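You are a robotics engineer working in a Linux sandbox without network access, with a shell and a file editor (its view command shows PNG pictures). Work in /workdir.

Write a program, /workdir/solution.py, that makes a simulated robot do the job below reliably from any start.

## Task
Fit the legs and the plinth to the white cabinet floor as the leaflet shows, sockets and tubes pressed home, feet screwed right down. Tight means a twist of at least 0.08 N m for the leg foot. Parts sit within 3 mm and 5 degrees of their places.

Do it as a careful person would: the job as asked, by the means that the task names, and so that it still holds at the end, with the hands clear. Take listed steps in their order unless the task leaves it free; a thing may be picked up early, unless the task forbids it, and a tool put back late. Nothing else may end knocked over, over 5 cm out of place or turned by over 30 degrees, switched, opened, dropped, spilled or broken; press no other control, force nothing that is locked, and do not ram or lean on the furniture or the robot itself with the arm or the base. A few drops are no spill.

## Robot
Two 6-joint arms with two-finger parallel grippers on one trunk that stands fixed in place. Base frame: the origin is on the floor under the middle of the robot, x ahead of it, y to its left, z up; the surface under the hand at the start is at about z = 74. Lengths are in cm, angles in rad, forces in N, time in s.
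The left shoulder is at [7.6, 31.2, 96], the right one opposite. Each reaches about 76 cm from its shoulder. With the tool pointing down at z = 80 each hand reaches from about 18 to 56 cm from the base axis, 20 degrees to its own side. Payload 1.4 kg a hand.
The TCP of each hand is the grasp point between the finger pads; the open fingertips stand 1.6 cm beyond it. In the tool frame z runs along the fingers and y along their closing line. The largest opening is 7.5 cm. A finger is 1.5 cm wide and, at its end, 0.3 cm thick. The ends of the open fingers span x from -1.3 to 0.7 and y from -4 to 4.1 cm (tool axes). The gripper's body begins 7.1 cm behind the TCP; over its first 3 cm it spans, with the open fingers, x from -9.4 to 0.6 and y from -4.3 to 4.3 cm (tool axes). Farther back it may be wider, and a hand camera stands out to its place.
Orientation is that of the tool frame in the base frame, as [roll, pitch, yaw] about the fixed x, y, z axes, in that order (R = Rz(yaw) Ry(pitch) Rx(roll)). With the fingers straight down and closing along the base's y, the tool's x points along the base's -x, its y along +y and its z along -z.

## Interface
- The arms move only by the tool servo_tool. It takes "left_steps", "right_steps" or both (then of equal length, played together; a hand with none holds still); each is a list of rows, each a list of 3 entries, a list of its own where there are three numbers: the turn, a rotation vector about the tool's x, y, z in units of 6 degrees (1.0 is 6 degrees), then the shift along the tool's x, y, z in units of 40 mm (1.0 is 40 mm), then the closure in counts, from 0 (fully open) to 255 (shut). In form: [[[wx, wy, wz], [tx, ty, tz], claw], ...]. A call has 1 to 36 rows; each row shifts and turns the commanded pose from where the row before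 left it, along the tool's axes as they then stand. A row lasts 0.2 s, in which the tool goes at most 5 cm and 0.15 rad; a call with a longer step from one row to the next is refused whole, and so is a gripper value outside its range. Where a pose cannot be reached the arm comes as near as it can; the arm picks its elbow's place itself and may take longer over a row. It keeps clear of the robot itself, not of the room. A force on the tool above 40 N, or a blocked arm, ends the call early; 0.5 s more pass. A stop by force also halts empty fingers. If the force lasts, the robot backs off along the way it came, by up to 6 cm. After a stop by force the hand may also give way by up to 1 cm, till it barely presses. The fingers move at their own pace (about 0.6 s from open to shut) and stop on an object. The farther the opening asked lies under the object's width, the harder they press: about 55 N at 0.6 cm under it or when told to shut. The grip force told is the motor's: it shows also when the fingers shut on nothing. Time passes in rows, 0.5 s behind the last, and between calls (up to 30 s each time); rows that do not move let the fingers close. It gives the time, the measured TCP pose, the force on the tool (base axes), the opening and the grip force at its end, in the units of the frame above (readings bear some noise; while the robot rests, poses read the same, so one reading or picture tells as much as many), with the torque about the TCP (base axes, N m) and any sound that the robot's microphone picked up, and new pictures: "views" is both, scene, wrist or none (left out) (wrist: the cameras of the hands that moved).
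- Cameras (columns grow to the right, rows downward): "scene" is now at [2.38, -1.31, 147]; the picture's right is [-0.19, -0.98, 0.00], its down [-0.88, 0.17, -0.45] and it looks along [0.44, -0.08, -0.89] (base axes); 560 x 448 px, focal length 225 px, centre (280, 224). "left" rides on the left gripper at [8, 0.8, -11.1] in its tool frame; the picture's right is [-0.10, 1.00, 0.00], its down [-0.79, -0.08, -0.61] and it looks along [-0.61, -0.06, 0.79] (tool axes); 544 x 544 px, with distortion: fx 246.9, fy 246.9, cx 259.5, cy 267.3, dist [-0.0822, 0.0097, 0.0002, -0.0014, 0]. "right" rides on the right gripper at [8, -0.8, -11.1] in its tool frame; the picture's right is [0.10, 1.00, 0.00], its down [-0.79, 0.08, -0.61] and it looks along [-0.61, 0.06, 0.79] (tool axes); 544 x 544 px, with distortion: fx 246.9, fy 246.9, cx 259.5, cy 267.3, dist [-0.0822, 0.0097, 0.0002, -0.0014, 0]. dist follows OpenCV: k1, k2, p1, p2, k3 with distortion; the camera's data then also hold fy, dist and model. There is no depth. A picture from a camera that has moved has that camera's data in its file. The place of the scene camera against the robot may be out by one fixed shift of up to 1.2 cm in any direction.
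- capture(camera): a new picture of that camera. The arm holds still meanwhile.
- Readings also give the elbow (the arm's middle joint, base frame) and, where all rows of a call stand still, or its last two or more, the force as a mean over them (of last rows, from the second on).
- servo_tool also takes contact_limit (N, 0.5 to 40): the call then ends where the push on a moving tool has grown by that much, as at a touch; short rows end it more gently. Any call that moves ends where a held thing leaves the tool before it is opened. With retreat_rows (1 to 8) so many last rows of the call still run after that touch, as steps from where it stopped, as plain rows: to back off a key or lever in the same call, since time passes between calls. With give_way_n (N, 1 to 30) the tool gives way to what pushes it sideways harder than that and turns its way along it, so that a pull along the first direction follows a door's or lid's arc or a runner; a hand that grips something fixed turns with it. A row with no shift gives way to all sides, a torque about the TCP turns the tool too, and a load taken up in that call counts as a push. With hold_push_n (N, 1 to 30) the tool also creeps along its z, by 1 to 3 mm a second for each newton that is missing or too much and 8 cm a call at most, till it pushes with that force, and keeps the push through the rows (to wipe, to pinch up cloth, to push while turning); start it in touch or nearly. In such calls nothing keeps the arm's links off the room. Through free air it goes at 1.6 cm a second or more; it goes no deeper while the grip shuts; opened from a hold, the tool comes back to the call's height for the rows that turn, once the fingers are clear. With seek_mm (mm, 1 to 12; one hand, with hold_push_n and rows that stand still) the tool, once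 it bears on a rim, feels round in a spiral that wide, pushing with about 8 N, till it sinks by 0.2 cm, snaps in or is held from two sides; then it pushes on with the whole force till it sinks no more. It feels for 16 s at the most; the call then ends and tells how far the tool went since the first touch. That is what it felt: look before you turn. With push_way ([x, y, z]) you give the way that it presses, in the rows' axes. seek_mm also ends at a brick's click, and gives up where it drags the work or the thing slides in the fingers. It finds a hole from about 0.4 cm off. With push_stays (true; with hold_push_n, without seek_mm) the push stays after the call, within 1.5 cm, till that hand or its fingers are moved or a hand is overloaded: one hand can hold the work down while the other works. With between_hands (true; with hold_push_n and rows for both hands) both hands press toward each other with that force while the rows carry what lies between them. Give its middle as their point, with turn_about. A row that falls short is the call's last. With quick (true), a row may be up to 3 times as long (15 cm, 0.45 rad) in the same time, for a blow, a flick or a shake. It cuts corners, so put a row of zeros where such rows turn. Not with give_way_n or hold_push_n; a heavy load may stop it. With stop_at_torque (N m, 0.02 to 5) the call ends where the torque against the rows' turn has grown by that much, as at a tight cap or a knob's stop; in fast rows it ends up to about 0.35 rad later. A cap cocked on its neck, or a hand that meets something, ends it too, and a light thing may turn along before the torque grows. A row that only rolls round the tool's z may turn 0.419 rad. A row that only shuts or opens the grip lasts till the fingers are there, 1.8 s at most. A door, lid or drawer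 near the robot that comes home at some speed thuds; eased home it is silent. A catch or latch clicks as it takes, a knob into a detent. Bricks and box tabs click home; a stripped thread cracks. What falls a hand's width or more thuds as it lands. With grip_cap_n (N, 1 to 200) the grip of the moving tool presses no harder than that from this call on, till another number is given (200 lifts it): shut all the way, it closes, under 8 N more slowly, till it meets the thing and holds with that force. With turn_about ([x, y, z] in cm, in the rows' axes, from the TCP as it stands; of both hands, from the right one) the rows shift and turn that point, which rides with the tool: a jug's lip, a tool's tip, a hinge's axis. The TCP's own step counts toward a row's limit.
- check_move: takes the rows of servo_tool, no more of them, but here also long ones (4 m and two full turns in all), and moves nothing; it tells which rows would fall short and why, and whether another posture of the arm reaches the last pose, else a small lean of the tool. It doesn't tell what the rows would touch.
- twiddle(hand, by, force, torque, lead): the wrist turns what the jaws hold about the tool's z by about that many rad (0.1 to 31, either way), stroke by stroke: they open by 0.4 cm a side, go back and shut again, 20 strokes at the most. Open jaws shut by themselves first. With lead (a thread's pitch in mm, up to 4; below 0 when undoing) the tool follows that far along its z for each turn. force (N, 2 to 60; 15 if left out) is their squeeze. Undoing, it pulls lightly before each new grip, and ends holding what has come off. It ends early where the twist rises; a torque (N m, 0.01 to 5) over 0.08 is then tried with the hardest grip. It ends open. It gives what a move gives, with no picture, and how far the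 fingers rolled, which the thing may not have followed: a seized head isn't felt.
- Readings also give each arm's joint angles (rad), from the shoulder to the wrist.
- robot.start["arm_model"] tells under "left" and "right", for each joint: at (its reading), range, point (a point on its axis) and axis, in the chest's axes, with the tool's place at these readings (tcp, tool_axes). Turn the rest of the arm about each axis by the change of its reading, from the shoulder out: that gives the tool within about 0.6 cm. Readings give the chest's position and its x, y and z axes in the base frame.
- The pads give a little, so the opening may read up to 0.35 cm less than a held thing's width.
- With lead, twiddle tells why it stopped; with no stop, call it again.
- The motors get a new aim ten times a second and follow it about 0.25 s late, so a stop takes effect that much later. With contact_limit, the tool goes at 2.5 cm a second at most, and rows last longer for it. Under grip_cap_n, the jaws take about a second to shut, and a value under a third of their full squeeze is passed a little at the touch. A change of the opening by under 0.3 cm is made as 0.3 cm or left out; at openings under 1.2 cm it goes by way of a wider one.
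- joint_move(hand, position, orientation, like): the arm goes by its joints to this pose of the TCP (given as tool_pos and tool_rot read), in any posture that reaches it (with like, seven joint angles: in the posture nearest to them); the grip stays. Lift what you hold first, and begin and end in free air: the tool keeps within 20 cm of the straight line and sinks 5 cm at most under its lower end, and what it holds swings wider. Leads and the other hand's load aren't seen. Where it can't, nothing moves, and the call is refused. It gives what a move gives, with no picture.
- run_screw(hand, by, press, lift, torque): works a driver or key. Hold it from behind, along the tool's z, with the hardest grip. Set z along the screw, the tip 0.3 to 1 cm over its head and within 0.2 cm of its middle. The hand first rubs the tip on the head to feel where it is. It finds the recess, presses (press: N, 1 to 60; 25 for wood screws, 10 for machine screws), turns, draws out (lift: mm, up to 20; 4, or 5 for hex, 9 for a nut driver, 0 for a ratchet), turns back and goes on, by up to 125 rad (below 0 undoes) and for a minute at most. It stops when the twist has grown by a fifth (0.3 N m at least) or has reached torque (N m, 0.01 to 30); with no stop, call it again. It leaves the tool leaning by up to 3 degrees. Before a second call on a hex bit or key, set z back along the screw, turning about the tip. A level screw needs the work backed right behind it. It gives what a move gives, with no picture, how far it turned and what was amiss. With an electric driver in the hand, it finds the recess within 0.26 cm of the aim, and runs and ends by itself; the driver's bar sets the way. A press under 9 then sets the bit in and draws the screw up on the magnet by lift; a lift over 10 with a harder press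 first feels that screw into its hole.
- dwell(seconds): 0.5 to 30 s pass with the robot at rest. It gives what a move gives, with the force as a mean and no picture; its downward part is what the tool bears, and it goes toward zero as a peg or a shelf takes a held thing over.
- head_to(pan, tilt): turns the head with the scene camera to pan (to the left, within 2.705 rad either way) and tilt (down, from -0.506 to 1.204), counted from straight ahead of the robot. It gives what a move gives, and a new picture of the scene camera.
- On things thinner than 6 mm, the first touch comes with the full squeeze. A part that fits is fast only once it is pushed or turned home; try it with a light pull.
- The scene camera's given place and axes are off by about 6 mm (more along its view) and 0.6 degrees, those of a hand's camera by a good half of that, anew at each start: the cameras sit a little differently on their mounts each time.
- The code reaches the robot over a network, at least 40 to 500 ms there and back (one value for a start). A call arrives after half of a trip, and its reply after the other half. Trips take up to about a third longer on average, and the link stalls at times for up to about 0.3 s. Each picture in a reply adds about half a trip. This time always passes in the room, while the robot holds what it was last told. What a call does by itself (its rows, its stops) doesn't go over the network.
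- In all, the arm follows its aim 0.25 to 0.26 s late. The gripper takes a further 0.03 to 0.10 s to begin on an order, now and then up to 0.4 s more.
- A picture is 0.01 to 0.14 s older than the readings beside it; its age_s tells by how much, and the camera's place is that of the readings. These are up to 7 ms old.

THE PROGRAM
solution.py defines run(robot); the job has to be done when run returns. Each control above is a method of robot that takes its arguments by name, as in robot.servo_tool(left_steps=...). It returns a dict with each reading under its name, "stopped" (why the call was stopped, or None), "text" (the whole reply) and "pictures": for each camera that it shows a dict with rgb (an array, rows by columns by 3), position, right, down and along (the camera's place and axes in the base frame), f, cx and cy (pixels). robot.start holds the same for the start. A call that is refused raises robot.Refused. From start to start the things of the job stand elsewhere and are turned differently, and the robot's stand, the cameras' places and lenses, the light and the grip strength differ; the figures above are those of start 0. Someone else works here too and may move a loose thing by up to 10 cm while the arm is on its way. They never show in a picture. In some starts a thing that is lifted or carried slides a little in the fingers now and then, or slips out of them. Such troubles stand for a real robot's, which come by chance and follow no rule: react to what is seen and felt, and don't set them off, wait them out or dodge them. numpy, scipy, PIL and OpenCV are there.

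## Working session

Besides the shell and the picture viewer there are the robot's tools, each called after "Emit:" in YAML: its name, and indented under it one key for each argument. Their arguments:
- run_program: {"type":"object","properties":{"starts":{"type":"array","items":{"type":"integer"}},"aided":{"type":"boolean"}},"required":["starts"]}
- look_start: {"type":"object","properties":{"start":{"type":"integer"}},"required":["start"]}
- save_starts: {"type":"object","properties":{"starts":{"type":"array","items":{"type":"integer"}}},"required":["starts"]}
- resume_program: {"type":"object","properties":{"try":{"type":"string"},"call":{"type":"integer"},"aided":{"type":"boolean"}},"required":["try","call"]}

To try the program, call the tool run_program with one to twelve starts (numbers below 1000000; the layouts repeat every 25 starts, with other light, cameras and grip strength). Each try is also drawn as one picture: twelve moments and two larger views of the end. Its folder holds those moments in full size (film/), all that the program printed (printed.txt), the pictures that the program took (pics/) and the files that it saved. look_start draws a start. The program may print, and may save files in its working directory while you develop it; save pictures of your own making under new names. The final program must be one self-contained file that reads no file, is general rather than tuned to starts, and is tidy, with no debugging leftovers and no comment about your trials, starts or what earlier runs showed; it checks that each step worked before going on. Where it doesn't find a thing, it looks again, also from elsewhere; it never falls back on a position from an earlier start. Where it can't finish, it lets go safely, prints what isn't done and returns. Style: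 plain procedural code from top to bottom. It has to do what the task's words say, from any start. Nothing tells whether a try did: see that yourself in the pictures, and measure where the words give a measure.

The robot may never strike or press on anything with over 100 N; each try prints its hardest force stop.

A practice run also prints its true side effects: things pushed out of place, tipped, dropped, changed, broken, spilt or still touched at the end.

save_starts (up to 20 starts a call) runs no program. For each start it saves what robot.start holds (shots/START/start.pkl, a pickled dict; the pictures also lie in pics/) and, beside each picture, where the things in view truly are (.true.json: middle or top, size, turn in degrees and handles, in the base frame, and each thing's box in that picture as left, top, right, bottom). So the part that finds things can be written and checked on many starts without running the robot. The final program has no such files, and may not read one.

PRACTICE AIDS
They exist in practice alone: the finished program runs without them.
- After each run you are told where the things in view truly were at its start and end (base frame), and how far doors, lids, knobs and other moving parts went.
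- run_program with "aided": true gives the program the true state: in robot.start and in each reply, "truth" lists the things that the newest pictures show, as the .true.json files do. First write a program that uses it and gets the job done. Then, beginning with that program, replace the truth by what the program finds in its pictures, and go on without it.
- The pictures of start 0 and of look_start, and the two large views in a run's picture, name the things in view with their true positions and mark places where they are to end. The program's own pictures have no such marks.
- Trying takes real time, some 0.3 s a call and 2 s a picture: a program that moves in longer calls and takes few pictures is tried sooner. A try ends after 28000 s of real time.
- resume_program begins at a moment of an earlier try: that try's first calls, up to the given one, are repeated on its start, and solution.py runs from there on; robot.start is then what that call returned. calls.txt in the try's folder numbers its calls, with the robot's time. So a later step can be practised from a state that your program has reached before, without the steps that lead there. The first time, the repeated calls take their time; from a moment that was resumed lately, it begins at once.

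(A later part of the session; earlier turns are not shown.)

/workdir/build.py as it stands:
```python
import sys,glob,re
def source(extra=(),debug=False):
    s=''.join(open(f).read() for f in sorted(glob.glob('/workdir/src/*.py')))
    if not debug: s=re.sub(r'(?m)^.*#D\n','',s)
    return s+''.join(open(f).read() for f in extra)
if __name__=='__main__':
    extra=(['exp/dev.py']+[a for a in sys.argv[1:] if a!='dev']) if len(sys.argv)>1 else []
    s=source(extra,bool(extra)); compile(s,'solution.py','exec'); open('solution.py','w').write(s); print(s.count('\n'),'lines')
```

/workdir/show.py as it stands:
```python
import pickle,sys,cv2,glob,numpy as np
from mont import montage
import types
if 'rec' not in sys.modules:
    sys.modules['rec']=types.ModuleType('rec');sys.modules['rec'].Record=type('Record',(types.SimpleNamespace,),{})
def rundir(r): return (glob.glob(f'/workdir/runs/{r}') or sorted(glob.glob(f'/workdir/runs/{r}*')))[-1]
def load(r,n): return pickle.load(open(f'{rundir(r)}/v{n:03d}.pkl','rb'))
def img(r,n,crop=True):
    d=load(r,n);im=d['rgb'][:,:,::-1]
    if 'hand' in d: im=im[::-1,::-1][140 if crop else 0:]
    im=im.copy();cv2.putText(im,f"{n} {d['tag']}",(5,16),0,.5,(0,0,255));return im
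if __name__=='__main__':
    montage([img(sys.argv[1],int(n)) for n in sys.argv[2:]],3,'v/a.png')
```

```bash
cd /workdir && ls && wc -l src/*.py && cat exp/e23.py && cat off.py
```

```text
body.py
build.py
cal.py
cal2.py
cal3.py
cams.py
cy.py
det.py
diag.py
dr.py
dt.py
ed.py
exp
fp.py
ih.py
ih2.py
ih3.py
ih4.py
landstat.py
lg.sh
mdata.py
mem.py
mfeat.py
mk.sh
mock.py
mont.py
mouth.txt
off.py
pics
pl.py
plot.py
poses.pkl
runs
s1.txt
s2.txt
sb.sh
sg.py
shots
show.py
shp.py
shp2.py
simplan.py
slips.py
solution.py
src
src_bak10
src_bak11
src_bak12
src_bak13
src_bak14
src_bak4
src_bak5
src_bak6
src_bak7
src_bak8
src_bak9
start0
t.py
tw.py
v
watch.py
why.py
zv.py
    88 src/a_head.py
   139 src/b_arm.py
   185 src/c_motion.py
   192 src/d_parts.py
   210 src/e_camera.py
   104 src/f_fit.py
   298 src/g_find.py
   355 src/h_plan.py
   219 src/i_look.py
   178 src/j_hand.py
   236 src/k_job.py
   284 src/l_plinth.py
   120 src/z_run.py
  2608 total
import traceback
def run(robot):
    restore(robot, '034_start32', 44)
    t = job.things[-1]; t.seat = 1; t.pose = seats(TUBE, 1)[0]
    job.rakings = 0
    try:
        DEV.most = 5; DEV.limit = 760
        for k, l in steps_left()[:4]: print(persist(k, l))
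    except Exception:
        print(traceback.format_exc()[-900:])
import build,pickle,json,time,sys,glob
from show import load,rundir,img,montage
import builtins
exec(build.source(['exp/dev.py'],True));print=builtins.print
job.bench=[];np.set_printoptions(precision=2,suppress=True,linewidth=200)
def getview(r,n,state=True):
    d=load(r,n);K=d['lens'];v=make_view(dict(rgb=d['rgb'],f=K[0,0],cx=K[0,2],cy=K[1,2],dist=d['dist']),d['pose']);v.d=d;v.n=n
    if state:
        vars(job).update(d['job']);DEV.F=d['F'];DEV.truth=d['truth'];rekind()
        for t in DEV.truth: DEV.all[t['name'], tuple(t['centre'])] = t
    if 'hand' in d: v.arm=[a for a in d['job']['arms'] if a.name==d['hand']][0];v.tool=d['tool'];v.holes=d['holes'];v.share=v.chi=0;'mask_hand' in globals() and mask_hand(v)
    return v
def zoom(v,c,half=3.5,N=400,gamma=.7):
    o=spot(v.pose);z=unit(np.array(c,float)-o);x=unit(np.cross(z,Z+1e-3*X));y=np.cross(z,x)
    w=SimpleNamespace(pose=frame(x,y,z,o),dist=np.zeros(5));f=N/2/half*norm(c-o);w.lens=np.array([[f,0,N/2],[0,f,N/2],[0,0,1]])
    g=(np.arange(N)-N/2)/f;P=o+10*(z+g[None,:,None]*x+g[:,None,None]*y)
    im=cv2.remap(v.rgb,project(v,P).astype(np.float32),None,cv2.INTER_CUBIC);lo,hi=np.percentile(im,[.5,99.9])
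    w.im=np.ascontiguousarray((np.clip((im-lo*.9)/(hi-lo*.9),0,1)**gamma*255).astype(np.uint8)[:,:,::-1]);return w
def dots(w,P,col=(0,0,255)):
    for u in project(w,np.array(P,float).reshape(-1,3)): cv2.circle(w.im,tuple((np.clip(u,-1e4,1e4)*16).astype(int).tolist()),12,col,-1,cv2.LINE_AA,4)
def ortho(v,z,x0,x1,y0,y1,ppc,grid=5):
    xs=np.arange(x1,x0,-1/ppc);ys=np.arange(y1,y0,-1/ppc)
    im=sample(v.rgb,project(v,plane_grid(xs,ys,z)));im=np.ascontiguousarray(((im/255).clip(0,1)**.75*255).astype(np.uint8)[:,:,::-1])
    for x in np.arange(np.ceil(x0/grid)*grid,x1,grid):
        cv2.putText(im,'%g'%x,(0,int((x1-x)*ppc)+4),0,.35,(255,0,0))
        for y in np.arange(np.ceil(y0/grid)*grid,y1,grid): cv2.circle(im,(int(round((y1-y)*ppc)),int(round((x1-x)*ppc))),1,(0,0,255),-1)
    for y in np.arange(np.ceil(y0/grid)*grid,y1,grid): cv2.putText(im,'%g'%y,(int((y1-y)*ppc)-10,10),0,.35,(255,0,0))
    return im

def draw(w,kind,T,col=(0,0,255)): dots(w,apply(T,outline(kind,spot(inv(T),spot(w.pose)))[:,:3]),col)

def gettrace(r):
    f=open(rundir(r)+'/trace.pk','rb');L=[]
    while True:
        try: L.append(SimpleNamespace(**pickle.load(f)))
        except EOFError: return L

def alltraces(pat):
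    for d in sorted(glob.glob(f'/workdir/runs/{pat}/trace.pk')):
        f=open(d,'rb');T=[]
        while True:
            try: T.append(SimpleNamespace(**pickle.load(f)))
            except Exception: break
        yield d.split('/')[-2],T

def desync(t):
    J=joint_rates(t.motor); tau=-(np.array(t.force)@J[:3]/100+np.array(t.moment)@J[3:])
    return t.commands[-1]-t.motor-tau/STIFFNESS
```

```bash
cd /workdir && cat src/h_plan.py
```

```text
# ---------------------------------------------------------------- keeping clear

FINGER_BALLS = np.array([[x, r, z, r] for z, r, back, count in [
    (1.45, 0.15, -0.7, 3), (0.7, 0.22, -1.35, 3), (-0.2, 0.3, -2.1, 4), (-1.3, 0.45, -2.9, 4),
    (-2.6, 0.7, -3.8, 4), (-4.2, 1.0, -5.4, 4), (-5.8, 1.3, -8.2, 5)] for x in np.linspace(back, 0.6 - r, count)])
BODY_BALLS = np.array([[x, y, -7.6, 2.0] for x in np.linspace(-8, -0.8, 4) for y in np.linspace(-3.3, 3.3, 4)]
                      + [[-4.4, 0, z, 3.7] for z in (-11, -14, -17)]
                      + [[8.5, 0.8, -11.8, 2.6], [8.5, -0.8, -11.8, 2.6], [5, 0, -13, 2], [2, 0, -13, 2]])
ARM_BALLS = [(3, [7.4, 0, 4]), (3, [7.4, 0, 7]), (3, [0, 0, 0]), (3, [2, 0, 5]), (2, [17, 0, 6]), (2, [9, 0, 6])]


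def gaps_to(things, points, radii):
    """The least distance of each set of balls from each thing, counted up to 4 cm."""
    gaps = np.full((len(things), len(points)), 4.0)
    radii = np.broadcast_to(radii, points.shape[:-1])
    columns = np.moveaxis(points, -1, 0)
    low, high = (np.ascontiguousarray(columns + side * (radii + 4), np.float32) for side in (-1, 1))
    for gap, thing in zip(gaps, things):
        half = abs(thing.pose[:3, :3]) @ (thing.kind.high - thing.kind.middle)
        least, most = np.float32([middle(thing) - half, middle(thing) + half])[..., None, None]
        near = np.nonzero(np.all((low < most) & (high > least), 0))
        if len(near[0]):
            np.minimum.at(gap, near[0], distance(thing.kind.shape, apply(inv(thing.pose), points[near])) - radii[near])
    return gaps


def berths(things):
    return np.array([[thing.kind.berth] for thing in things])


def all_but(thing):
    return [other for other in job.things if other is not thing] + job.bench


def arm_balls(arm, q, opening, loaded):
    """Middles and radii of balls that stand for the arm in each of these postures."""
    frames = shoulder_pose(arm) @ joint_frames(q)
    balls = np.vstack([FINGER_BALLS, FINGER_BALLS * [1, -1, 1, 1], BODY_BALLS])
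    if loaded:
        points = arm.load.kind.edges[::5, :3]
        balls = np.vstack([balls, np.c_[apply(arm.grip, points), np.full(len(points), 0.1)]])
    sliding = np.outer(np.sign(balls[:, 1]) * (np.arange(len(balls)) < 2 * len(FINGER_BALLS)), Y)
    hand = apply(frames[:, 6], balls[:, :3] + np.multiply.outer(opening / 2, sliding))
    links = [spot(frames[:, joint], point)[:, None] for joint, point in ARM_BALLS]
    return np.concatenate([hand] + links, 1), np.r_[balls[:, 3], np.full(len(links), 3.7)]


def arm_gaps(arm, q, opening, things, loaded=False):
    return gaps_to(things, *arm_balls(arm, q, opening, loaded))


def raised(arm, q, height, back):
    """The posture with the tool lifted to a height and drawn back toward the shoulder, or the nearest such."""
    T = tool_pose(arm, q)
    inward = unit((spot(arm.shoulder) - spot(T)) * [1, 1, 0])
    changes = sorted(product(range(-6, 12, 2), range(0, 50, 7)), key=lambda change: abs(change[0]) + change[1] / 6)
    steps = [np.r_[inward * (back + more) + Z * max(height - T[2, 3], 0), np.cross(Z, inward) * slant * DEG]
             for more, slant in changes]
    postures = np.vstack([posture(arm, nudged(T, np.array(steps))), q])
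    return postures[postures[:, 2] >= min(q[2], STRETCHED)][0] if height else q


def detours(arm, goal):
    """Runs of postures to pass on the way to a goal: the plain ones first, then random ones."""
    for height, back in [(0, 0), (10, 0), (14, 0), (18, 0), (22, 0), (14, 6), (22, 8), (28, 4)]:
        yield [raised(arm, q, height, back) for q in (arm.q, goal)]
    for _ in range(80):
        first, last = (raised(arm, q, *job.dice.uniform([6, -8], [28, 12])) for q in (arm.q, goal))
        between = first + (last - first) * job.dice.uniform(size=6)
        yield [first, raised(arm, between, *job.dice.uniform([14, -15], [32, 10])), last]


def route(arm, goal):
    """Postures, row by row, that take the arm and its load to the goal clear of everything."""
    best = (-0.9, None)
    opening = max(arm.opening, 7.5 * (1 - arm.claw / 255))
    for count, detour in enumerate(detours(arm, goal)):
        stops = [arm.q] + detour + [goal]
        path = np.vstack([arm.q] + [swing_path(a, b) for a, b in zip(stops, stops[1:]) if abs(a - b).max() > 1e-3])
        gaps = arm_gaps(arm, path, opening, job.things + job.bench, bool(arm.load))
        places = spot(tool_pose(arm, path))
        wanted = np.minimum(*(gaps[:, [end]] + 0.2 * norm(places - places[end], axis=1) for end in (0, -1)))
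        spare = np.min(gaps - np.minimum(wanted - 0.2, berths(job.things + job.bench) + 0.7))
        best = max(best, (spare, path), key=lambda entry: entry[0])
        if best[0] >= (0 if count < 7 else -0.5):
            break
    route_note(arm, goal, detour, best, opening)  #D
    if best[1] is None:
        raise Setback("there is no clear way for the arm")
    return np.vstack([best[1][1:], goal])


def ready_fingers(arm, opening):
    """Set the opening for the way to come, first rising till the fingers can take it untouched."""
    rises = np.arange(10)
    ends = np.array([upward_path(arm, rise)[-1] for rise in rises])
    gaps = np.min([arm_gaps(arm, ends, width, job.things + job.bench) for width in np.linspace(arm.opening, opening, 6)], (0, 1))
    rise = rises[np.argmax(gaps >= min(gaps.max(), 0.8))]
    if rise and abs(opening - arm.opening) > 0.3:
        print(f'    clear by {rise}', gaps[:rise + 1])  #D
        follow(arm, upward_path(arm, rise), rest=0)
    arm.claw = closure(opening)


def rest_posture(arm):
    return np.array([1.15 * arm.side, 0.2, -0.2, 1.3, 0, 0])


def parked(arm):
    return abs(arm.q - rest_posture(arm)).max() < 0.15


def park(arm):
    if not parked(arm):
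        follow(arm, route(arm, rest_posture(arm)), rest=0)


def travel(arm, goal, rest=2, picture=False):
    """Take the tool to a pose, with the other arm out of the way. An arm that reaches far takes longer to settle."""
    q = posture(arm, goal, 0.01)
    if np.isnan(q).any():
        raise Setback("a pose is out of reach")
    for other in job.arms:
        if other is not arm:
            park(other)
    take_up_command(arm)
    follow(arm, route(arm, q), rest=rest * (4 if q[2] < STRETCHED + 0.15 else 1), picture=picture)


# ---------------------------------------------------------------- choosing grasps

HOVER = 4.0
MOVE_COST = 4.0
TOUCH_COST = 60.0


def joint_strain(arm, T):
    """How near tool poses bring the joints to their ends; infinite where out of reach.

    Postures in which the present step has already gone wrong count as strained, too.
    """
    q = posture(arm, T) - arm.errors[:6]
    cost = 0.7 * np.sum(np.maximum(1 - np.minimum(q - LOWEST, HIGHEST - q) / 0.3, 0) ** 2, -1)
    cost += np.maximum(1 + (STRETCHED - q[..., 2]) / 0.25, 0) ** 2
    cost += sum(1.5 * np.exp(-np.sum((q - failed) ** 2, -1) / 0.2) for failed in arm.shunned)
    return np.nan_to_num(cost, nan=np.inf)


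def strain(arm, T, rise):
    """How awkward tool poses are that are come to from above."""
    return ((lean(T @ DOWN) / (45 * DEG)) ** 2 + (T[..., 2, 1] / 0.2) ** 2
            + joint_strain(arm, T) + joint_strain(arm, shift(rise * Z) @ T))


def crowding(arm, T, opening, things):
    """How near the open hand comes to things at and above these poses; infinite where it runs into one."""
    gaps = np.minimum(*(arm_gaps(arm, posture(arm, shift(lift * Z) @ T, -0.1), opening, things) for lift in (0, HOVER)))
    least = gaps.min(0)
    cost = 1.4 * np.sum(berths(things) * np.maximum(berths(things) - gaps, 0) ** 2, 0)
    return np.where(least > -0.4, cost + TOUCH_COST * (least < 0.08) * (1.1 - least), np.inf)


def with_crowding(costs, arm, T, opening, things):
    """The costs of tool poses, with their crowding added."""
    costs, open_to = costs.copy(), np.isfinite(costs)
    if open_to.any():
        costs[open_to] += crowding(arm, T[open_to], np.broadcast_to(opening, costs.shape)[open_to], things)
    return costs


def reach_costs(kind, places, rise):
    """The strain of every grasp at every place, by place, arm and grasp."""
    costs = np.full((len(places), 2, len(kind.grasps.poses)), np.inf, np.float32)
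    upward = np.einsum("pa,gab->pgb", places[:, 2, :3], kind.grasps.poses[:, :3, :3], optimize=True)
    p, g = np.nonzero((upward[..., 2] < -0.45) & (abs(upward[..., 1]) < 0.3))
    for a, arm in enumerate(job.arms):
        costs[p, a, g] = strain(arm, places[p] @ kind.grasps.poses[g], rise)
    return costs


def way_stations(thing):
    """Poses in which a part may be put down on the way, to be taken anew."""
    others = [other for other in job.things if other is not thing]
    spots = np.array([[x, 0, FLOOR_TOP] for x in (-8, -1.5, 5)])
    spots = list(spots[gaps_to(others, spots[:, None] + Z, 4.0).min(0, initial=4) > 1.5])
    grid = plane_grid(np.arange(-14, 20, 2), np.arange(-56, 57, 2), 0).reshape(-1, 3)
    room = gaps_to(others + job.bench[1:], grid[:, None] + Z, 4.5).min(0)
    for arm in job.arms:
        merit = np.where(room > 0.5, room - 0.2 * norm(grid - spot(arm.shoulder, [38, 0, -22]), axis=1), -np.inf)
        for _ in range(2):
            if merit.max() > -np.inf:
                spots.append(grid[merit.argmax()])
                merit[norm(grid - spots[-1], axis=1) < 8] = -np.inf
    rests = [pose for lie in thing.kind.lies[:thing.kind.rests] for pose in resting(thing.kind, lie, 30)]
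    return np.array([shift(place) @ rest for place in spots for rest in rests]).reshape(-1, 4, 4)


def plan_carry(thing, goals, fitting):
    """The first move of the easiest way to bring a part to one of its goals, in a fitting grasp.

    A tube that lies on its side may be taken askew: the closing fingers swing it round.
    The crowding at a place is first guessed, and worked out only once the way leads there.
    """
    kind, grasps, guess = thing.kind, thing.kind.grasps, 4.0
    upright = abs(thing.pose[2, 2]) > 0.95
    skews = [0, -20, 20, -40, 40] if kind is TUBE else [0]
    twists = np.array(range(0, 360, max(360 // kind.symmetry, 30)) if upright else skews) * DEG
    starts = thing.pose @ turn(Z, twists) if upright else spun(kind, thing.pose, twists / DEG)
    askew = abs(twists) * (not upright)
    stations = way_stations(thing)
    places = np.concatenate([starts, goals, stations])
    role = np.repeat(["start", "goal", "station"], [len(starts), len(goals), len(stations)])
    costs = guess + np.concatenate([
        reach_costs(kind, starts, HOVER), np.where(fitting, 2 * reach_costs(kind, goals, kind.entry + 2), np.inf),
        reach_costs(kind, stations, HOVER)])
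    costs[:len(starts)] += (askew / (8 * DEG))[:, None, None]
    checked = np.zeros(len(places), bool)
    while True:
        to_go = np.where(role == "goal", 0, np.inf)
        for _ in range(4):
            onward = costs + np.float32(np.where(role == "start", np.inf, to_go))[:, None, None]
            total = costs + np.float32(onward.min(0) + MOVE_COST + grasps.drawbacks)
            to_go = np.where(role == "goal", 0, total.min((1, 2)))
        way, moves = [to_go[:len(starts)].argmin()], []
        if np.isinf(to_go[way[0]]):
            return Record(thing=thing, cost=np.inf)
        while role[way[-1]] != "goal":
            moves.append(np.unravel_index(total[way[-1]].argmin(), total.shape[1:]))
            way.append(onward[(slice(None),) + moves[-1]].argmin())
        if checked[way].all():
            break
        for p in (p for p in way if not checked[p]):
            checked[p] = True
            costs[p] -= guess
            stages = [(grasps.widths + 1, make_thing(kind, places[p]))] + [(7.5, thing)] * int(p < len(starts) and askew[p] > 0)
            for opening, itself in stages:
                costs[p] = [with_crowding(row, arm, places[p] @ grasps.poses, opening, all_but(thing) + [itself])
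                            for arm, row in zip(job.arms, costs[p])]
    arm, grasp, width = job.arms[moves[0][0]], grasps.poses[moves[0][1]], grasps.widths[moves[0][1]]
    pick = places[way[0]] @ grasp
    openings = np.full(5, 7.5) if askew[way[0]] else width + np.linspace(2.2, 1, 5)
    opening = openings[crowding(arm, np.array([pick] * 5), openings, all_but(thing) + [thing]).argmin()]
    return Record(thing=thing, cost=to_go[way[0]], moves=len(moves), arm=arm, pick=pick, grip=inv(grasp),
                  width=width, opening=opening, place=places[way[1]])


def hardship(thing, motion):
    """How hard a part would be to take after this motion."""
    moved, grasps = make_thing(thing.kind, motion @ thing.pose), thing.kind.grasps
    costs = [with_crowding(row, arm, moved.pose @ grasps.poses, grasps.widths + 1.5, all_but(thing) + [moved])
             for arm, row in zip(job.arms, reach_costs(thing.kind, moved.pose[None], HOVER)[0])]
    edges = apply(moved.pose, thing.kind.edges[:, :3])
    out = min(norm((edges - spot(arm.shoulder))[:, :2], axis=1).min() for arm in job.arms)
    return min(np.min(costs), 20) + 0.2 * max(out - 58, 0) ** 2


def make_drag(tips, drawbacks, motions, opening=0.0, rolls=False):
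    """The fingertips start at one of the tips; fingers that are open then shut on the part."""
    return Record(tips=tips, drawbacks=drawbacks, motions=motions, opening=opening, rolls=rolls)


def tube_drags(tube, way_in):
    """A lying tube is drawn along by its near end, swung round by that end, or rolled under a finger."""
    def tips(*ranges, beyond=0.0):
        offsets = np.array(list(product(*ranges)))
        return middle(tube) - beyond * inward + offsets @ [axis, behind, Z], offsets ** 2 @ [0.6, 0, 2]

    inward, axis = unit(way_in), tube.pose[:3, 2] * np.sign(tube.pose[:3, 2] @ way_in)
    angle = np.arcsin(np.cross(axis, inward)[2])
    behind, pivot = np.sign(angle) * np.cross(axis, Z), shift(middle(tube) - 2 * axis)
    for shares in np.linspace(0, [1, 0.6], 7).T:
        yield make_drag(*tips([2.2, 3], [0], [-0.1, 0.3], beyond=0.3), shift(np.outer(7 * shares, inward)), opening=4.3)
        yield make_drag(*tips([1.8, 2.5, 3.2], [2.4, 3, 3.8], [0, 0.4, 0.8]), pivot @ turn(Z, angle * shares) @ inv(pivot))
    for length in (3, 2.2, 1.5, 1, 0.6) if abs(angle) > 30 * DEG else ():
        yield make_drag(*tips([0.5, 1.7, 2.8, 3.6], [0], np.arange(-0.6, 1.1, 0.4), beyond=(length + 0.4) / abs(np.sin(angle))),
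                        shift(np.outer(np.linspace(0, -length, 7), behind)), rolls=True)


def hooking_drags(thing, way_in):
    """Other parts are hooked by a rim or a side, or pinched. Those at the end of the arm's reach go straight in."""
    bottom, widest = apply(thing.pose, thing.kind.edges[:, :3])[:, 2].min(), 25 if norm(way_in) > 70 else 100
    behind, aside, height = (a.ravel() for a in np.meshgrid(np.arange(-4, 6, 0.5), np.arange(-3, 3.1, 1), [0.6, 1.2, 1.8]))
    for length, swerve in product([10, 7, 4], range(-widest, widest + 1, 25)):
        way = spot(turn(Z, swerve * DEG), unit(way_in))
        tips = middle(thing) * [1, 1, 0] + np.c_[-behind, aside, height + bottom] @ [way, np.cross(Z, way), Z]
        ahead = distance(thing.kind.shape, apply(inv(thing.pose), tips[:, None] + np.outer(np.arange(0, 2.6, 0.1), way)))
        biting = (ahead[:, 0] > 0.6) & (ahead.min(1) < -0.1)
        yield make_drag(tips[biting], (aside ** 2 + 2 * height ** 2)[biting], shift(np.outer(np.linspace(0, length, 7), way)))
    short, height = (a.ravel() for a in np.meshgrid(np.arange(-0.4, 2, 0.4), [1.0, 1.5, 2.0]))
    tips = middle(thing) * [1, 1, 0] + np.c_[short, height + bottom] @ [unit(way_in), Z]
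    for length in (8, 4):
        yield make_drag(tips, 10 + 10 * (short + 0.4) ** 2 + height ** 2, shift(np.outer(np.linspace(0, length, 7), unit(way_in))), 7.2)


def nearest_arm(thing):
    return min(job.arms, key=lambda arm: norm(middle(thing) - spot(arm.shoulder)))


def to_shoulder(thing):
    return (spot(nearest_arm(thing).shoulder) - middle(thing)) * [1, 1, 0]


def plan_rake(arm, tube):
    """The first and last tool pose of the stroke that best rolls a lying tube nearer under the held one."""
    axis = tube.pose[:3, 2] * np.sign(tube.pose[:3, 2] @ to_shoulder(tube))
    behind = np.cross(axis, Z) * np.sign(np.cross(Z, axis) @ to_shoulder(tube))
    along, beyond, slant, roll = (a.ravel() for a in np.meshgrid(
        np.arange(0, 3.1, 0.5), np.arange(0.2, 3.3, 0.3), np.arange(45, 76, 2.5), range(-110, 111, 10)))
    hands, touch = aimed(arm, middle(tube), slant, 0, roll), middle(tube) + np.outer(along, axis)
    ahead = -(hands @ arm.grip)[:, :3, 2]
    above = unit(np.cross(axis, ahead)) * np.sign(np.cross(axis, behind)[2])
    ends = touch + 2.5 * above + beyond[:, None] * ahead
    rims = ends - 1.6 * above - touch
    lengths = rims @ behind - 0.4
    first = shift(ends - spot(hands @ arm.grip)) @ hands
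    last = shift(np.outer(-2 * lengths, behind) + np.outer(0.9 - rims[:, 2], Z)) @ first
    costs = np.where((lengths > 0.3) & (rims[:, 2] > -1.2), 0.1 * along ** 2 - 3 * lengths, np.inf)
    for poses in (first, last):
        costs += 0.3 * (joint_strain(arm, poses) + joint_strain(arm, shift(HOVER * Z) @ poses))
        costs = with_crowding(costs, arm, poses, arm.width, all_but(tube))
    if np.isinf(costs.min()):
        raise Setback("a leg tube lies too far out")
    print('  rake', *(round(float(a[costs.argmin()]), 1) for a in (along, beyond, slant, roll, lengths, costs)), posture(arm, first[costs.argmin()]))  #D
    return first[costs.argmin()], last[costs.argmin()]


def plan_drag(thing):
    """The easiest stroke of the fingertips that moves a far part toward where it can be taken."""
    arm, inward = nearest_arm(thing), to_shoulder(thing)
    edges, others = apply(thing.pose, thing.kind.edges[::3, :3]) + 0.5 * Z, all_but(thing)
    slant, roll = (a.ravel() for a in np.meshgrid(np.arange(20, 76, 5), [0, -25, 25, -45, 45, -75, 75, -100, 100]))
    best, now = Record(thing=thing, cost=np.inf), hardship(thing, np.eye(4))
    drags = tube_drags if thing.kind is TUBE and abs(thing.pose[2, 2]) < 0.5 else hooking_drags
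    for drag in drags(thing, inward) if norm(inward) > 56 else ():
        drawback = 30 + hardship(thing, drag.motions[-2]) - now
        if drawback > min(best.cost, 28) or gaps_to(others, apply(drag.motions[1:], edges), 0).min() < 0.2:
            continue
        moves = (apply(drag.motions, drag.tips) - drag.tips) * (1 + drag.rolls)
        hands = aimed(arm, drag.tips[:, None], slant, 0, roll) @ shift(-1.6 * Z)
        poses = (shift(moves)[:, :, None] @ hands).reshape(len(moves), -1, 4, 4)
        costs = drawback + np.add.outer(drag.drawbacks, (slant / 45) ** 2 + (roll / 60) ** 2).ravel()
        costs[(drag.opening > 0) & (abs(poses[0, :, :3, 1] @ (thing.pose[:3, 2] if thing.kind is TUBE else Z)) > 0.4)] = np.inf
        for k, weight in [(0, 0.5), (3, 0.05), (6, 0.05)]:
            costs += weight * (joint_strain(arm, poses[k]) + joint_strain(arm, shift(HOVER * Z) @ poses[k]))
            costs = with_crowding(costs, arm, poses[k], drag.opening, others + [thing] * (k == 0 and not drag.rolls))
        open_to = np.isfinite(costs)
        if drag.rolls and open_to.any():
            costs[open_to] += np.where(abs(arm_gaps(arm, posture(arm, poses[0, open_to]), 0, [thing])[0] + 0.55) < 0.25, 0, np.inf)
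        DEV.pics and costs.size and print('   ', drag.opening, drag.rolls, (spot(drag.motions[-1], middle(thing)) - middle(thing))[:2].round(1), '%.0f %.0f' % (drawback, costs.min()), costs.argmin() // len(slant), slant[costs.argmin() % len(slant)], roll[costs.argmin() % len(slant)])  #D
        if costs.min(initial=np.inf) < min(best.cost, 2.5 * TOUCH_COST):
            best = Record(thing=thing, cost=costs.min(), arm=arm, poses=poses[:, costs.argmin()],
                          motion=drag.motions[-2], opening=drag.opening, rolls=drag.rolls)
    return best
```

```bash
cd /workdir && cat src/k_job.py src/z_run.py
```

```text
# ---------------------------------------------------------------- the steps of the job

FIRM_PRESS = [6, 14, 20, 25, 29, 32]
FIRM_TWIST = 0.15                                              # N m, beyond the wrist's own friction


def seats(kind, leg):
    return shift(LEGS[leg] + kind.home * Z) @ turn(Z, np.arange(kind.symmetry) * 2 * np.pi / kind.symmetry)


def feel_in(arm, goal, depth, force):
    """Set the load on its seat again and again, till a push sinks it by this depth.

    The place of a tube's lower end is least certain across the fingers' closing line.
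    """
    kind, misses, strays = arm.load.kind, [], [np.zeros(3)]
    rim, across = shift(kind.entry * Z) @ goal, np.cross(tool_pose(arm)[:3, 1], Z)
    stretch = np.eye(3) + (kind is TUBE) * (0.3 * np.eye(3) + np.outer(across, across))
    for attempt in range(1, 25):
        aim = best_aim(misses, stretch) - np.mean(strays[-3:], 0)
        land(arm, shift(aim) @ rim @ inv(arm.grip), 0.25)
        miss = step_to(rim, load_pose(arm))[:3] * [1, 1, 0]
        if norm(miss - aim) > 1.5:
            raise Setback(f"something is in the way of the {kind.name}")
        strays.append(np.clip(miss - aim, -0.6, 0.6))
        push(arm, [force / 2, force, force], spot(arm.grip), shift(miss - 1.5 * depth * Z) @ rim @ inv(arm.grip))
        print('    land', (best_aim(misses, stretch)[:2] * 10).round(1), (miss[:2] * 10).round(1), mmdeg(step_to(rim, load_pose(arm))), versus(kind, rim) * DEV.pics, job.heard)  #D
        misses.append(step_to(rim, load_pose(arm))[:3])
        if misses[-1][2] < -depth:
            return
        push(arm, [force / 3, 0], spot(arm.grip))
        if attempt % 4 == 0:
            follow(arm, upward_path(arm, 1.5), picture=True)
            arm.grip = arm.first_grip
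            look_in_hand(arm)
    raise Setback(f"the {kind.name} does not go onto its seat")


def press(arm, pose, point, forces):
    """Press a point of the tool down toward a pose, harder and harder, till a part snaps in."""
    force = forces[0] / 2
    for harder in forces:
        miss = step_to(pose, tool_pose(arm))
        if "snap" in job.heard or miss[2] < -0.6 or norm(miss[:2]) > 1.0:
            break
        try:
            push(arm, [(force + harder) / 2, harder, harder], point, shift(miss[:3] * [1, 1, 0]) @ pose)
        except Setback:
            print('    stopped')  #D
            return
        print(f'    {harder}N', mmdeg(step_to(pose, tool_pose(arm))), job.heard, arm.reply[arm.name + '_force'][2], arm.opening)  #D
        force = harder
    push(arm, [force / 2, 1, 0], point)


def press_in_grip(arm, goal, forces):
    press(arm, goal @ inv(arm.grip), spot(arm.grip), forces)
    return "snap" in job.heard


def set_socket(arm, goal):
    feel_in(arm, goal, 0.2, 14)
    return press_in_grip(arm, goal, [21])


def set_tube(arm, goal):
    feel_in(arm, goal, 0.5, 4)
    return press_in_grip(arm, goal, [10, 16, 20, 24])


def set_clip(arm, goal):
    feel_in(arm, goal, 0.5, 3)
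    follow(arm, straight_path(arm, shift(-0.2 * Z) @ goal @ inv(arm.grip), 10), press=2)
    press_in_grip(arm, goal, [7])
    return True


def set_foot(arm, goal):
    feel_in(arm, goal, 0.55, 3)
    push(arm, [1, 0], spot(arm.grip))
    return False


def inspect(thing, leg, views):
    """See that a part sits on its seat, and how deep. If it is askew or upside down it counts as loose, else as lost."""
    kind = thing.kind
    seat = max(seats(kind, leg), key=lambda seat: seat[:3, 0] @ thing.pose[:3, 0])
    plays = [(0.07, 1.5)] + [(0.15, 6 if kind is TUBE else 10)] * (kind in (TUBE, FOOT) and not thing.fast)
    fits = [fit(view, kind, shift(height * Z) @ seat, spread([aside, aside, 0.3], [tilt, tilt, 4]), [thing])
            for view, height, (aside, tilt) in product(views, np.arange(0, kind.entry, 0.6), plays)]
    doubts = [0.015 * lean(pose) / DEG + 0.08 * thing.fast * abs(pose[2, 3] - kind.home) - share + (share < 0.45)
              for pose, share in fits]
    pose, share = fits[np.argmin(doubts)] if fits else (seat, 0)
    print(f'  SET {kind.name} {leg} fast {thing.fast} v{DEV.n - 1} {share:.2f}', mmdeg(step_to(seat, pose)), versus(kind, seat))  #D
    if share < 0.45:
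        job.things.remove(thing)
        return False
    thing.fast = thing.fast and pose[2, 3] < kind.home + (0.6 if "snap" in job.heard else 0.3)
    thing.pose = seat if thing.fast else pose
    askew = lean(pose) > 5 * DEG and (kind is TUBE or (kind is FOOT and pose[2, 3] > FOOT.home + 1.0))
    thing.seat = leg if thing.fast or not (upside_down(thing, views) or askew) else None
    return thing.seat == leg


def set_part(kind, leg, skill):
    """Bring a loose part onto its seat, let go of it and see that it sits there."""
    if kind is TUBE:
        secure_last_tube()
    arm, goal = bring(kind, seats(kind, leg))
    thing = arm.load
    thing.fast = skill(arm, goal)
    let_go(arm, HOVER + 4 * (kind is CLIP))
    if not inspect(thing, leg, [hand_view(arm)]):
        raise Setback(f"the {kind.name} does not sit on its seat")
    return thing


def press_home(thing):
    """Press a socket by its plate, or a tube or a clip by its rim, with both fingertips till it is home."""
    kind = thing.kind
    height, passing, opening, forces = {SOCKET: (1.25, 4.7, 4.7, FIRM_PRESS), TUBE: (TUBE.height, 2.55, 2.55, FIRM_PRESS),
                                        CLIP: (1.6, 5.0, 3.5, [4, 7, 10])}[kind]
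    around, slant = (a.ravel() * DEG for a in np.meshgrid(np.arange(0, 360, 10), np.arange(-50, 51, 5)))
    tips = np.c_[np.clip(-5 * slant, -0.6, 0.5), 0 * slant, 0 * slant + 1.55]
    poses = shift(spot(thing.pose, height * Z)) @ turn(Z, around) @ turn(Y, slant) @ DOWN @ shift(-tips)
    drawbacks = 4 * slant ** 2 + 20 * (kind is CLIP) * np.sin(around) ** 4
    costs = np.array([with_crowding(strain(arm, poses, HOVER) + drawbacks + parked(arm), arm, poses, passing,
                                    all_but(thing)) for arm in job.arms])
    if np.isinf(costs.min()):
        raise Setback("the fingertips don't reach")
    a, best = np.unravel_index(costs.argmin(), costs.shape)
    arm, rise, snapped, job.heard = job.arms[a], HOVER + 4 * (kind is CLIP), "snap" in job.heard, ""
    travel(arm, shift(rise * Z) @ poses[best], rest=0)
    set_fingers(arm, passing, picture=kind is TUBE)
    aim, home = poses[best], shift((kind.home - thing.pose[2, 3]) * Z) @ poses[best]
    if kind is TUBE and not inspect(thing, thing.seat, [hand_view(arm)]):
        raise Setback("the leg tube does not sit right")
    print(f'  tips slant {slant[best] / DEG:.0f} mouth {thing.mouth:.1f}')  #D
    for _ in range(5):
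        land(arm, shift(0.3 * Z) @ aim)
        aside = spot(inv(poses[best]) @ tool_pose(arm))[1]
        if abs(aside) < 0.12:
            break
        aim = aim @ shift(-0.6 * aside * Y)
    if opening != passing:
        set_fingers(arm, opening, 3)
    press(arm, home, tips[best], forces)
    arm.claw = closure(passing)
    follow(arm, upward_path(arm, rise), picture=True)
    thing.presses += 1
    thing.fast = snapped or "snap" in job.heard or kind is CLIP or thing.presses > 2
    if inspect(thing, thing.seat, [hand_view(arm)]) and thing.pose[2, 3] > kind.home + kind.entry - 0.2:
        thing.seat = None
    if not thing.fast or thing not in job.things:
        raise Setback(f"the {kind.name} has not gone home")


def plan_stroke(foot):
    """The arm, its grasp and the angles of the longest easy stroke that turns a foot clockwise."""
    angles = np.arange(36) * -10 * DEG
    best = Record(merit=0)
    for arm, slant in product(job.arms, np.arange(-40, 51, 5) * DEG):
        grasp = shift(2.8 * Z) @ turn(Y, -slant) @ DOWN @ shift([0.3, 0, -0.4])
        poses = shift(spot(foot.pose)) @ turn(Z, angles) @ grasp
        costs = strain(arm, shift((FOOT.home - foot.pose[2, 3]) * Z) @ poses, 4.0)
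        costs = with_crowding(costs, arm, poses, 7.0, all_but(foot))
        for first, count in product(range(36), range(4, 21)):
            span = np.take(costs, range(first, first + count), mode="wrap")
            merit = (count - 1) / (count + 6) / (1 + 0.1 * span.max() + 0.1 * span.mean() + 0.05 * parked(arm))
            if merit > best.merit:
                best = Record(merit=merit, arm=arm, grasp=grasp, angles=angles[first] + angles[[0, count - 1]])
    if not best.merit:
        raise Setback("no hand can turn the foot")
    return best.arm, best.grasp, best.angles


def stroke_path(arm, place, grasp, first, last, lead=0.0):
    """Postures that take a grasp round a foot from one angle to another, rising by lead in each turn."""
    speeds = np.minimum(*[np.arange(1, abs(first - last) / 0.13 + 4)[::way] for way in (1, -1)]).clip(0, 3)
    turned = (last - first) * np.r_[0, np.cumsum(speeds) / speeds.sum()]
    path = posture(arm, shift(np.outer(turned / (2 * np.pi) * lead, Z)) @ place @ turn(Z, first + turned) @ grasp, -0.1)
    if np.isnan(path).any():
        raise Setback("a pose is out of reach")
    return path


def screw_down(foot):
    """Turn a foot stroke by stroke, till it is right down and has twice withstood a firm twist.

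    The fingers squeeze only as hard as that takes: they slip well before they could lever the leg out.
    """
    arm, grasp, (first, last) = plan_stroke(foot)
    print(f'  stroke {arm.name} slant {lean(grasp @ DOWN) / DEG:.0f} span {(first - last) / DEG:.0f}')  #D
    ready_fingers(arm, 6.5)
    place = shift(LEGS[foot.seat] + foot.pose[2, 3] * Z)
    start, withstood, free_twists = min(first, last + angle_left(foot)), 0, []
    travel(arm, shift(2.7 * Z) @ place @ turn(Z, start) @ grasp)
    land(arm, place @ turn(Z, start) @ grasp, height=2.5)
    job.squeeze = 9
    for _ in range(int(8 * 2 * np.pi / (first - last))):
        set_fingers(arm, 0, 4)
        a = step_to(place @ turn(Z, start) @ grasp, tool_pose(arm)), arm.opening, arm.reply[arm.name + '_grip_force']  #D
        try:
            follow(arm, stroke_path(arm, place, grasp, start, last, PITCH), rest=1, press=3)
            twist = arm.reply[arm.name + "_moment"][2]
        except Setback:
            twist = np.inf
        b = step_to(place @ turn(Z, last) @ grasp, tool_pose(arm)), arm.opening, twist, round((start - last) / DEG)  #D
        set_fingers(arm, 6.5, 2)
        take_up_command(arm)
        start = min(first, last + angle_left(foot, start - last))
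        follow(arm, stroke_path(arm, place, grasp, last, start), picture=True)
        pose, share = fit(hand_view(arm), FOOT, place, spread([0.05, 0.05, 0.3], [1, 1, 0]), [foot])
        print(f'    v{DEV.n - 1} shut', mmdeg(a[0])[:-15], *a[1:], 'end', mmdeg(b[0]), *b[1:], f'z {pose[2, 3]:.2f} {share:.2f}', versus(FOOT, pose))  #D
        if share < 0.35:
            job.things.remove(foot)
            raise Setback("the leg foot is not in its tube")
        foot.pose = place = shift(LEGS[foot.seat] + pose[2, 3] * Z)
        if pose[2, 3] > FOOT.home + 0.18:
            free_twists.append(twist)
        elif twist > np.median(free_twists[-5:] or 0.1) + FIRM_TWIST:
            withstood += 1
        elif pose[2, 3] < FOOT.home + 0.11:
            job.squeeze = min(job.squeeze + 3, 24)
        if withstood == 2:
            job.squeeze, foot.fast = 200, True
            follow(arm, upward_path(arm, HOVER), rest=0)
            return
    raise Setback("the leg foot does not get tight")


def angle_left(foot, turned=0.0):
    """How far a foot has yet to be turned, with a good bit to spare."""
    return max((foot.pose[2, 3] - FOOT.home) / PITCH * 2 * np.pi - turned, 0) + 50 * DEG


# ---------------------------------------------------------------- the job

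def seated(kind, leg):
    return next((thing for thing in job.things if thing.kind is kind and thing.seat == leg), None)


def steps_left():
    return [(kind, leg) for kind in SMALL_PARTS + [PLINTH] for leg in range(kind.count)
            if not (seated(kind, leg) and seated(kind, leg).fast)]


def fit_part(kind, leg):
    if kind is PLINTH:
        return fit_plinth()
    skill, finish = {SOCKET: (set_socket, press_home), TUBE: (set_tube, press_home),
                     CLIP: (set_clip, press_home), FOOT: (set_foot, screw_down)}[kind]
    job.heard = ""
    thing = seated(kind, leg) or set_part(kind, leg, skill)
    if not thing.fast:
        finish(thing)


def sunk(arm):
    """Whether the load has already gone into a seat."""
    kind, place = arm.load.kind, spot(load_pose(arm))
    return norm((LEGS - place)[:, :2], axis=1).min() < 0.6 and place[2] < kind.home + kind.entry - 0.3


def free_hands():
    """Let go safely of whatever the hands hold, and draw them up."""
    job.squeeze = 200
    for arm in job.arms:
        arm.thrust = 0
        if arm.opening < 0.12:
            arm.load = None
        if arm.load and sunk(arm):
            let_go(arm, HOVER + 4)
        elif arm.load:
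            set_aside(arm)
        elif job.bench and not parked(arm):
            set_fingers(arm, arm.opening + 1.0, 3)
            follow(arm, upward_path(arm, max(14 - tool_pose(arm)[2, 3], 0)), rest=0)


def recover(kind, leg, thorough):
    """After a setback: free the hands and find out anew where things are."""
    busy = [arm for arm in job.arms if not parked(arm)]
    place = spot(tool_pose(busy[0])) if busy else LEGS[leg]
    for arm in busy:
        arm.shunned.append(arm.motor)
    free_hands()
    if kind is PLINTH:
        if missing(PLINTH) or thorough:
            job.things = [thing for thing in job.things if thing.kind is not PLINTH]
            views = [scene_view()]
            look_at(place * [1, 1, 0] + plane_grid(*[np.arange(-12, 13, 6)] * 2, 3).reshape(-1, 3), Z, 32, views, 3)
            pose = find_plinth(views)
            job.things += [] if pose is None else [make_thing(PLINTH, pose)]
        return
    views = []
    if not seated(kind, leg) and norm((place - LEGS[leg])[:2]) < 6:
        job.things = [thing for thing in job.things if thing.seat is not None or norm((middle(thing) - LEGS[leg])[:2]) > 3]
        look_at(LEGS[[leg]] + (kind.home + kind.height) * Z, Z, 14, views, 2)
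        job.things.append(make_thing(kind, seats(kind, leg)[0]))
        job.things[-1].fast = kind is not FOOT and "snap" in job.heard
        below = seated(SOCKET if kind is TUBE else TUBE, leg)
        if not inspect(job.things[-1], leg, views) and below and "pop" in job.heard and not inspect(below, leg, views):
            raise Setback(f"the {below.kind.name} has come off")
    if not seated(kind, leg):
        if missing(kind):
            survey(views, place, 14)
        if missing(kind) or thorough:
            survey(views + [scene_view()])


def persist(kind, leg):
    """Work at one step, with a fresh look and a fresh plan after each setback, till another one is due."""
    for arm in job.arms:
        arm.shunned = []
    for attempt in range(10):
        try:
            if attempt:
                recover(kind, leg, thorough=attempt % 3 == 0)
            fit_part(kind, leg)
        except Setback as why:
            print(f"Setback with {kind.name} {leg + 1}: {why}")
        if steps_left()[:1] != [(kind, leg)]:
            return True
    return False


def work():
    for _ in range(len(steps_left()) + 6):
        if not steps_left() or not persist(*steps_left()[0]):
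            break
    steps = steps_left()
    for _ in range(3):
        try:
            if steps:
                free_hands()
            for arm in job.arms:
                park(arm)
        except Setback as why:
            print(f"Setback in clearing the hands: {why}")
    print("Not done: " + ", ".join(f"{kind.name} {leg + 1}" for kind, leg in steps) if steps else "All parts are fitted.")


def run(robot):
    robot = Spy(robot)  #D
    vars(job).update(robot=robot, things=[], bench=[], whites={}, heard="", squeeze=200, rakings=0,
                     dice=np.random.default_rng(0))
    job.arms = [make_arm("left", 1), make_arm("right", -1)]
    for _ in range(3):
        try:
            first_look()
        except Setback as why:
            print(f"Setback in looking round: {why}")
        else:
            return work()
    print("Not done: no part is fitted.")
```

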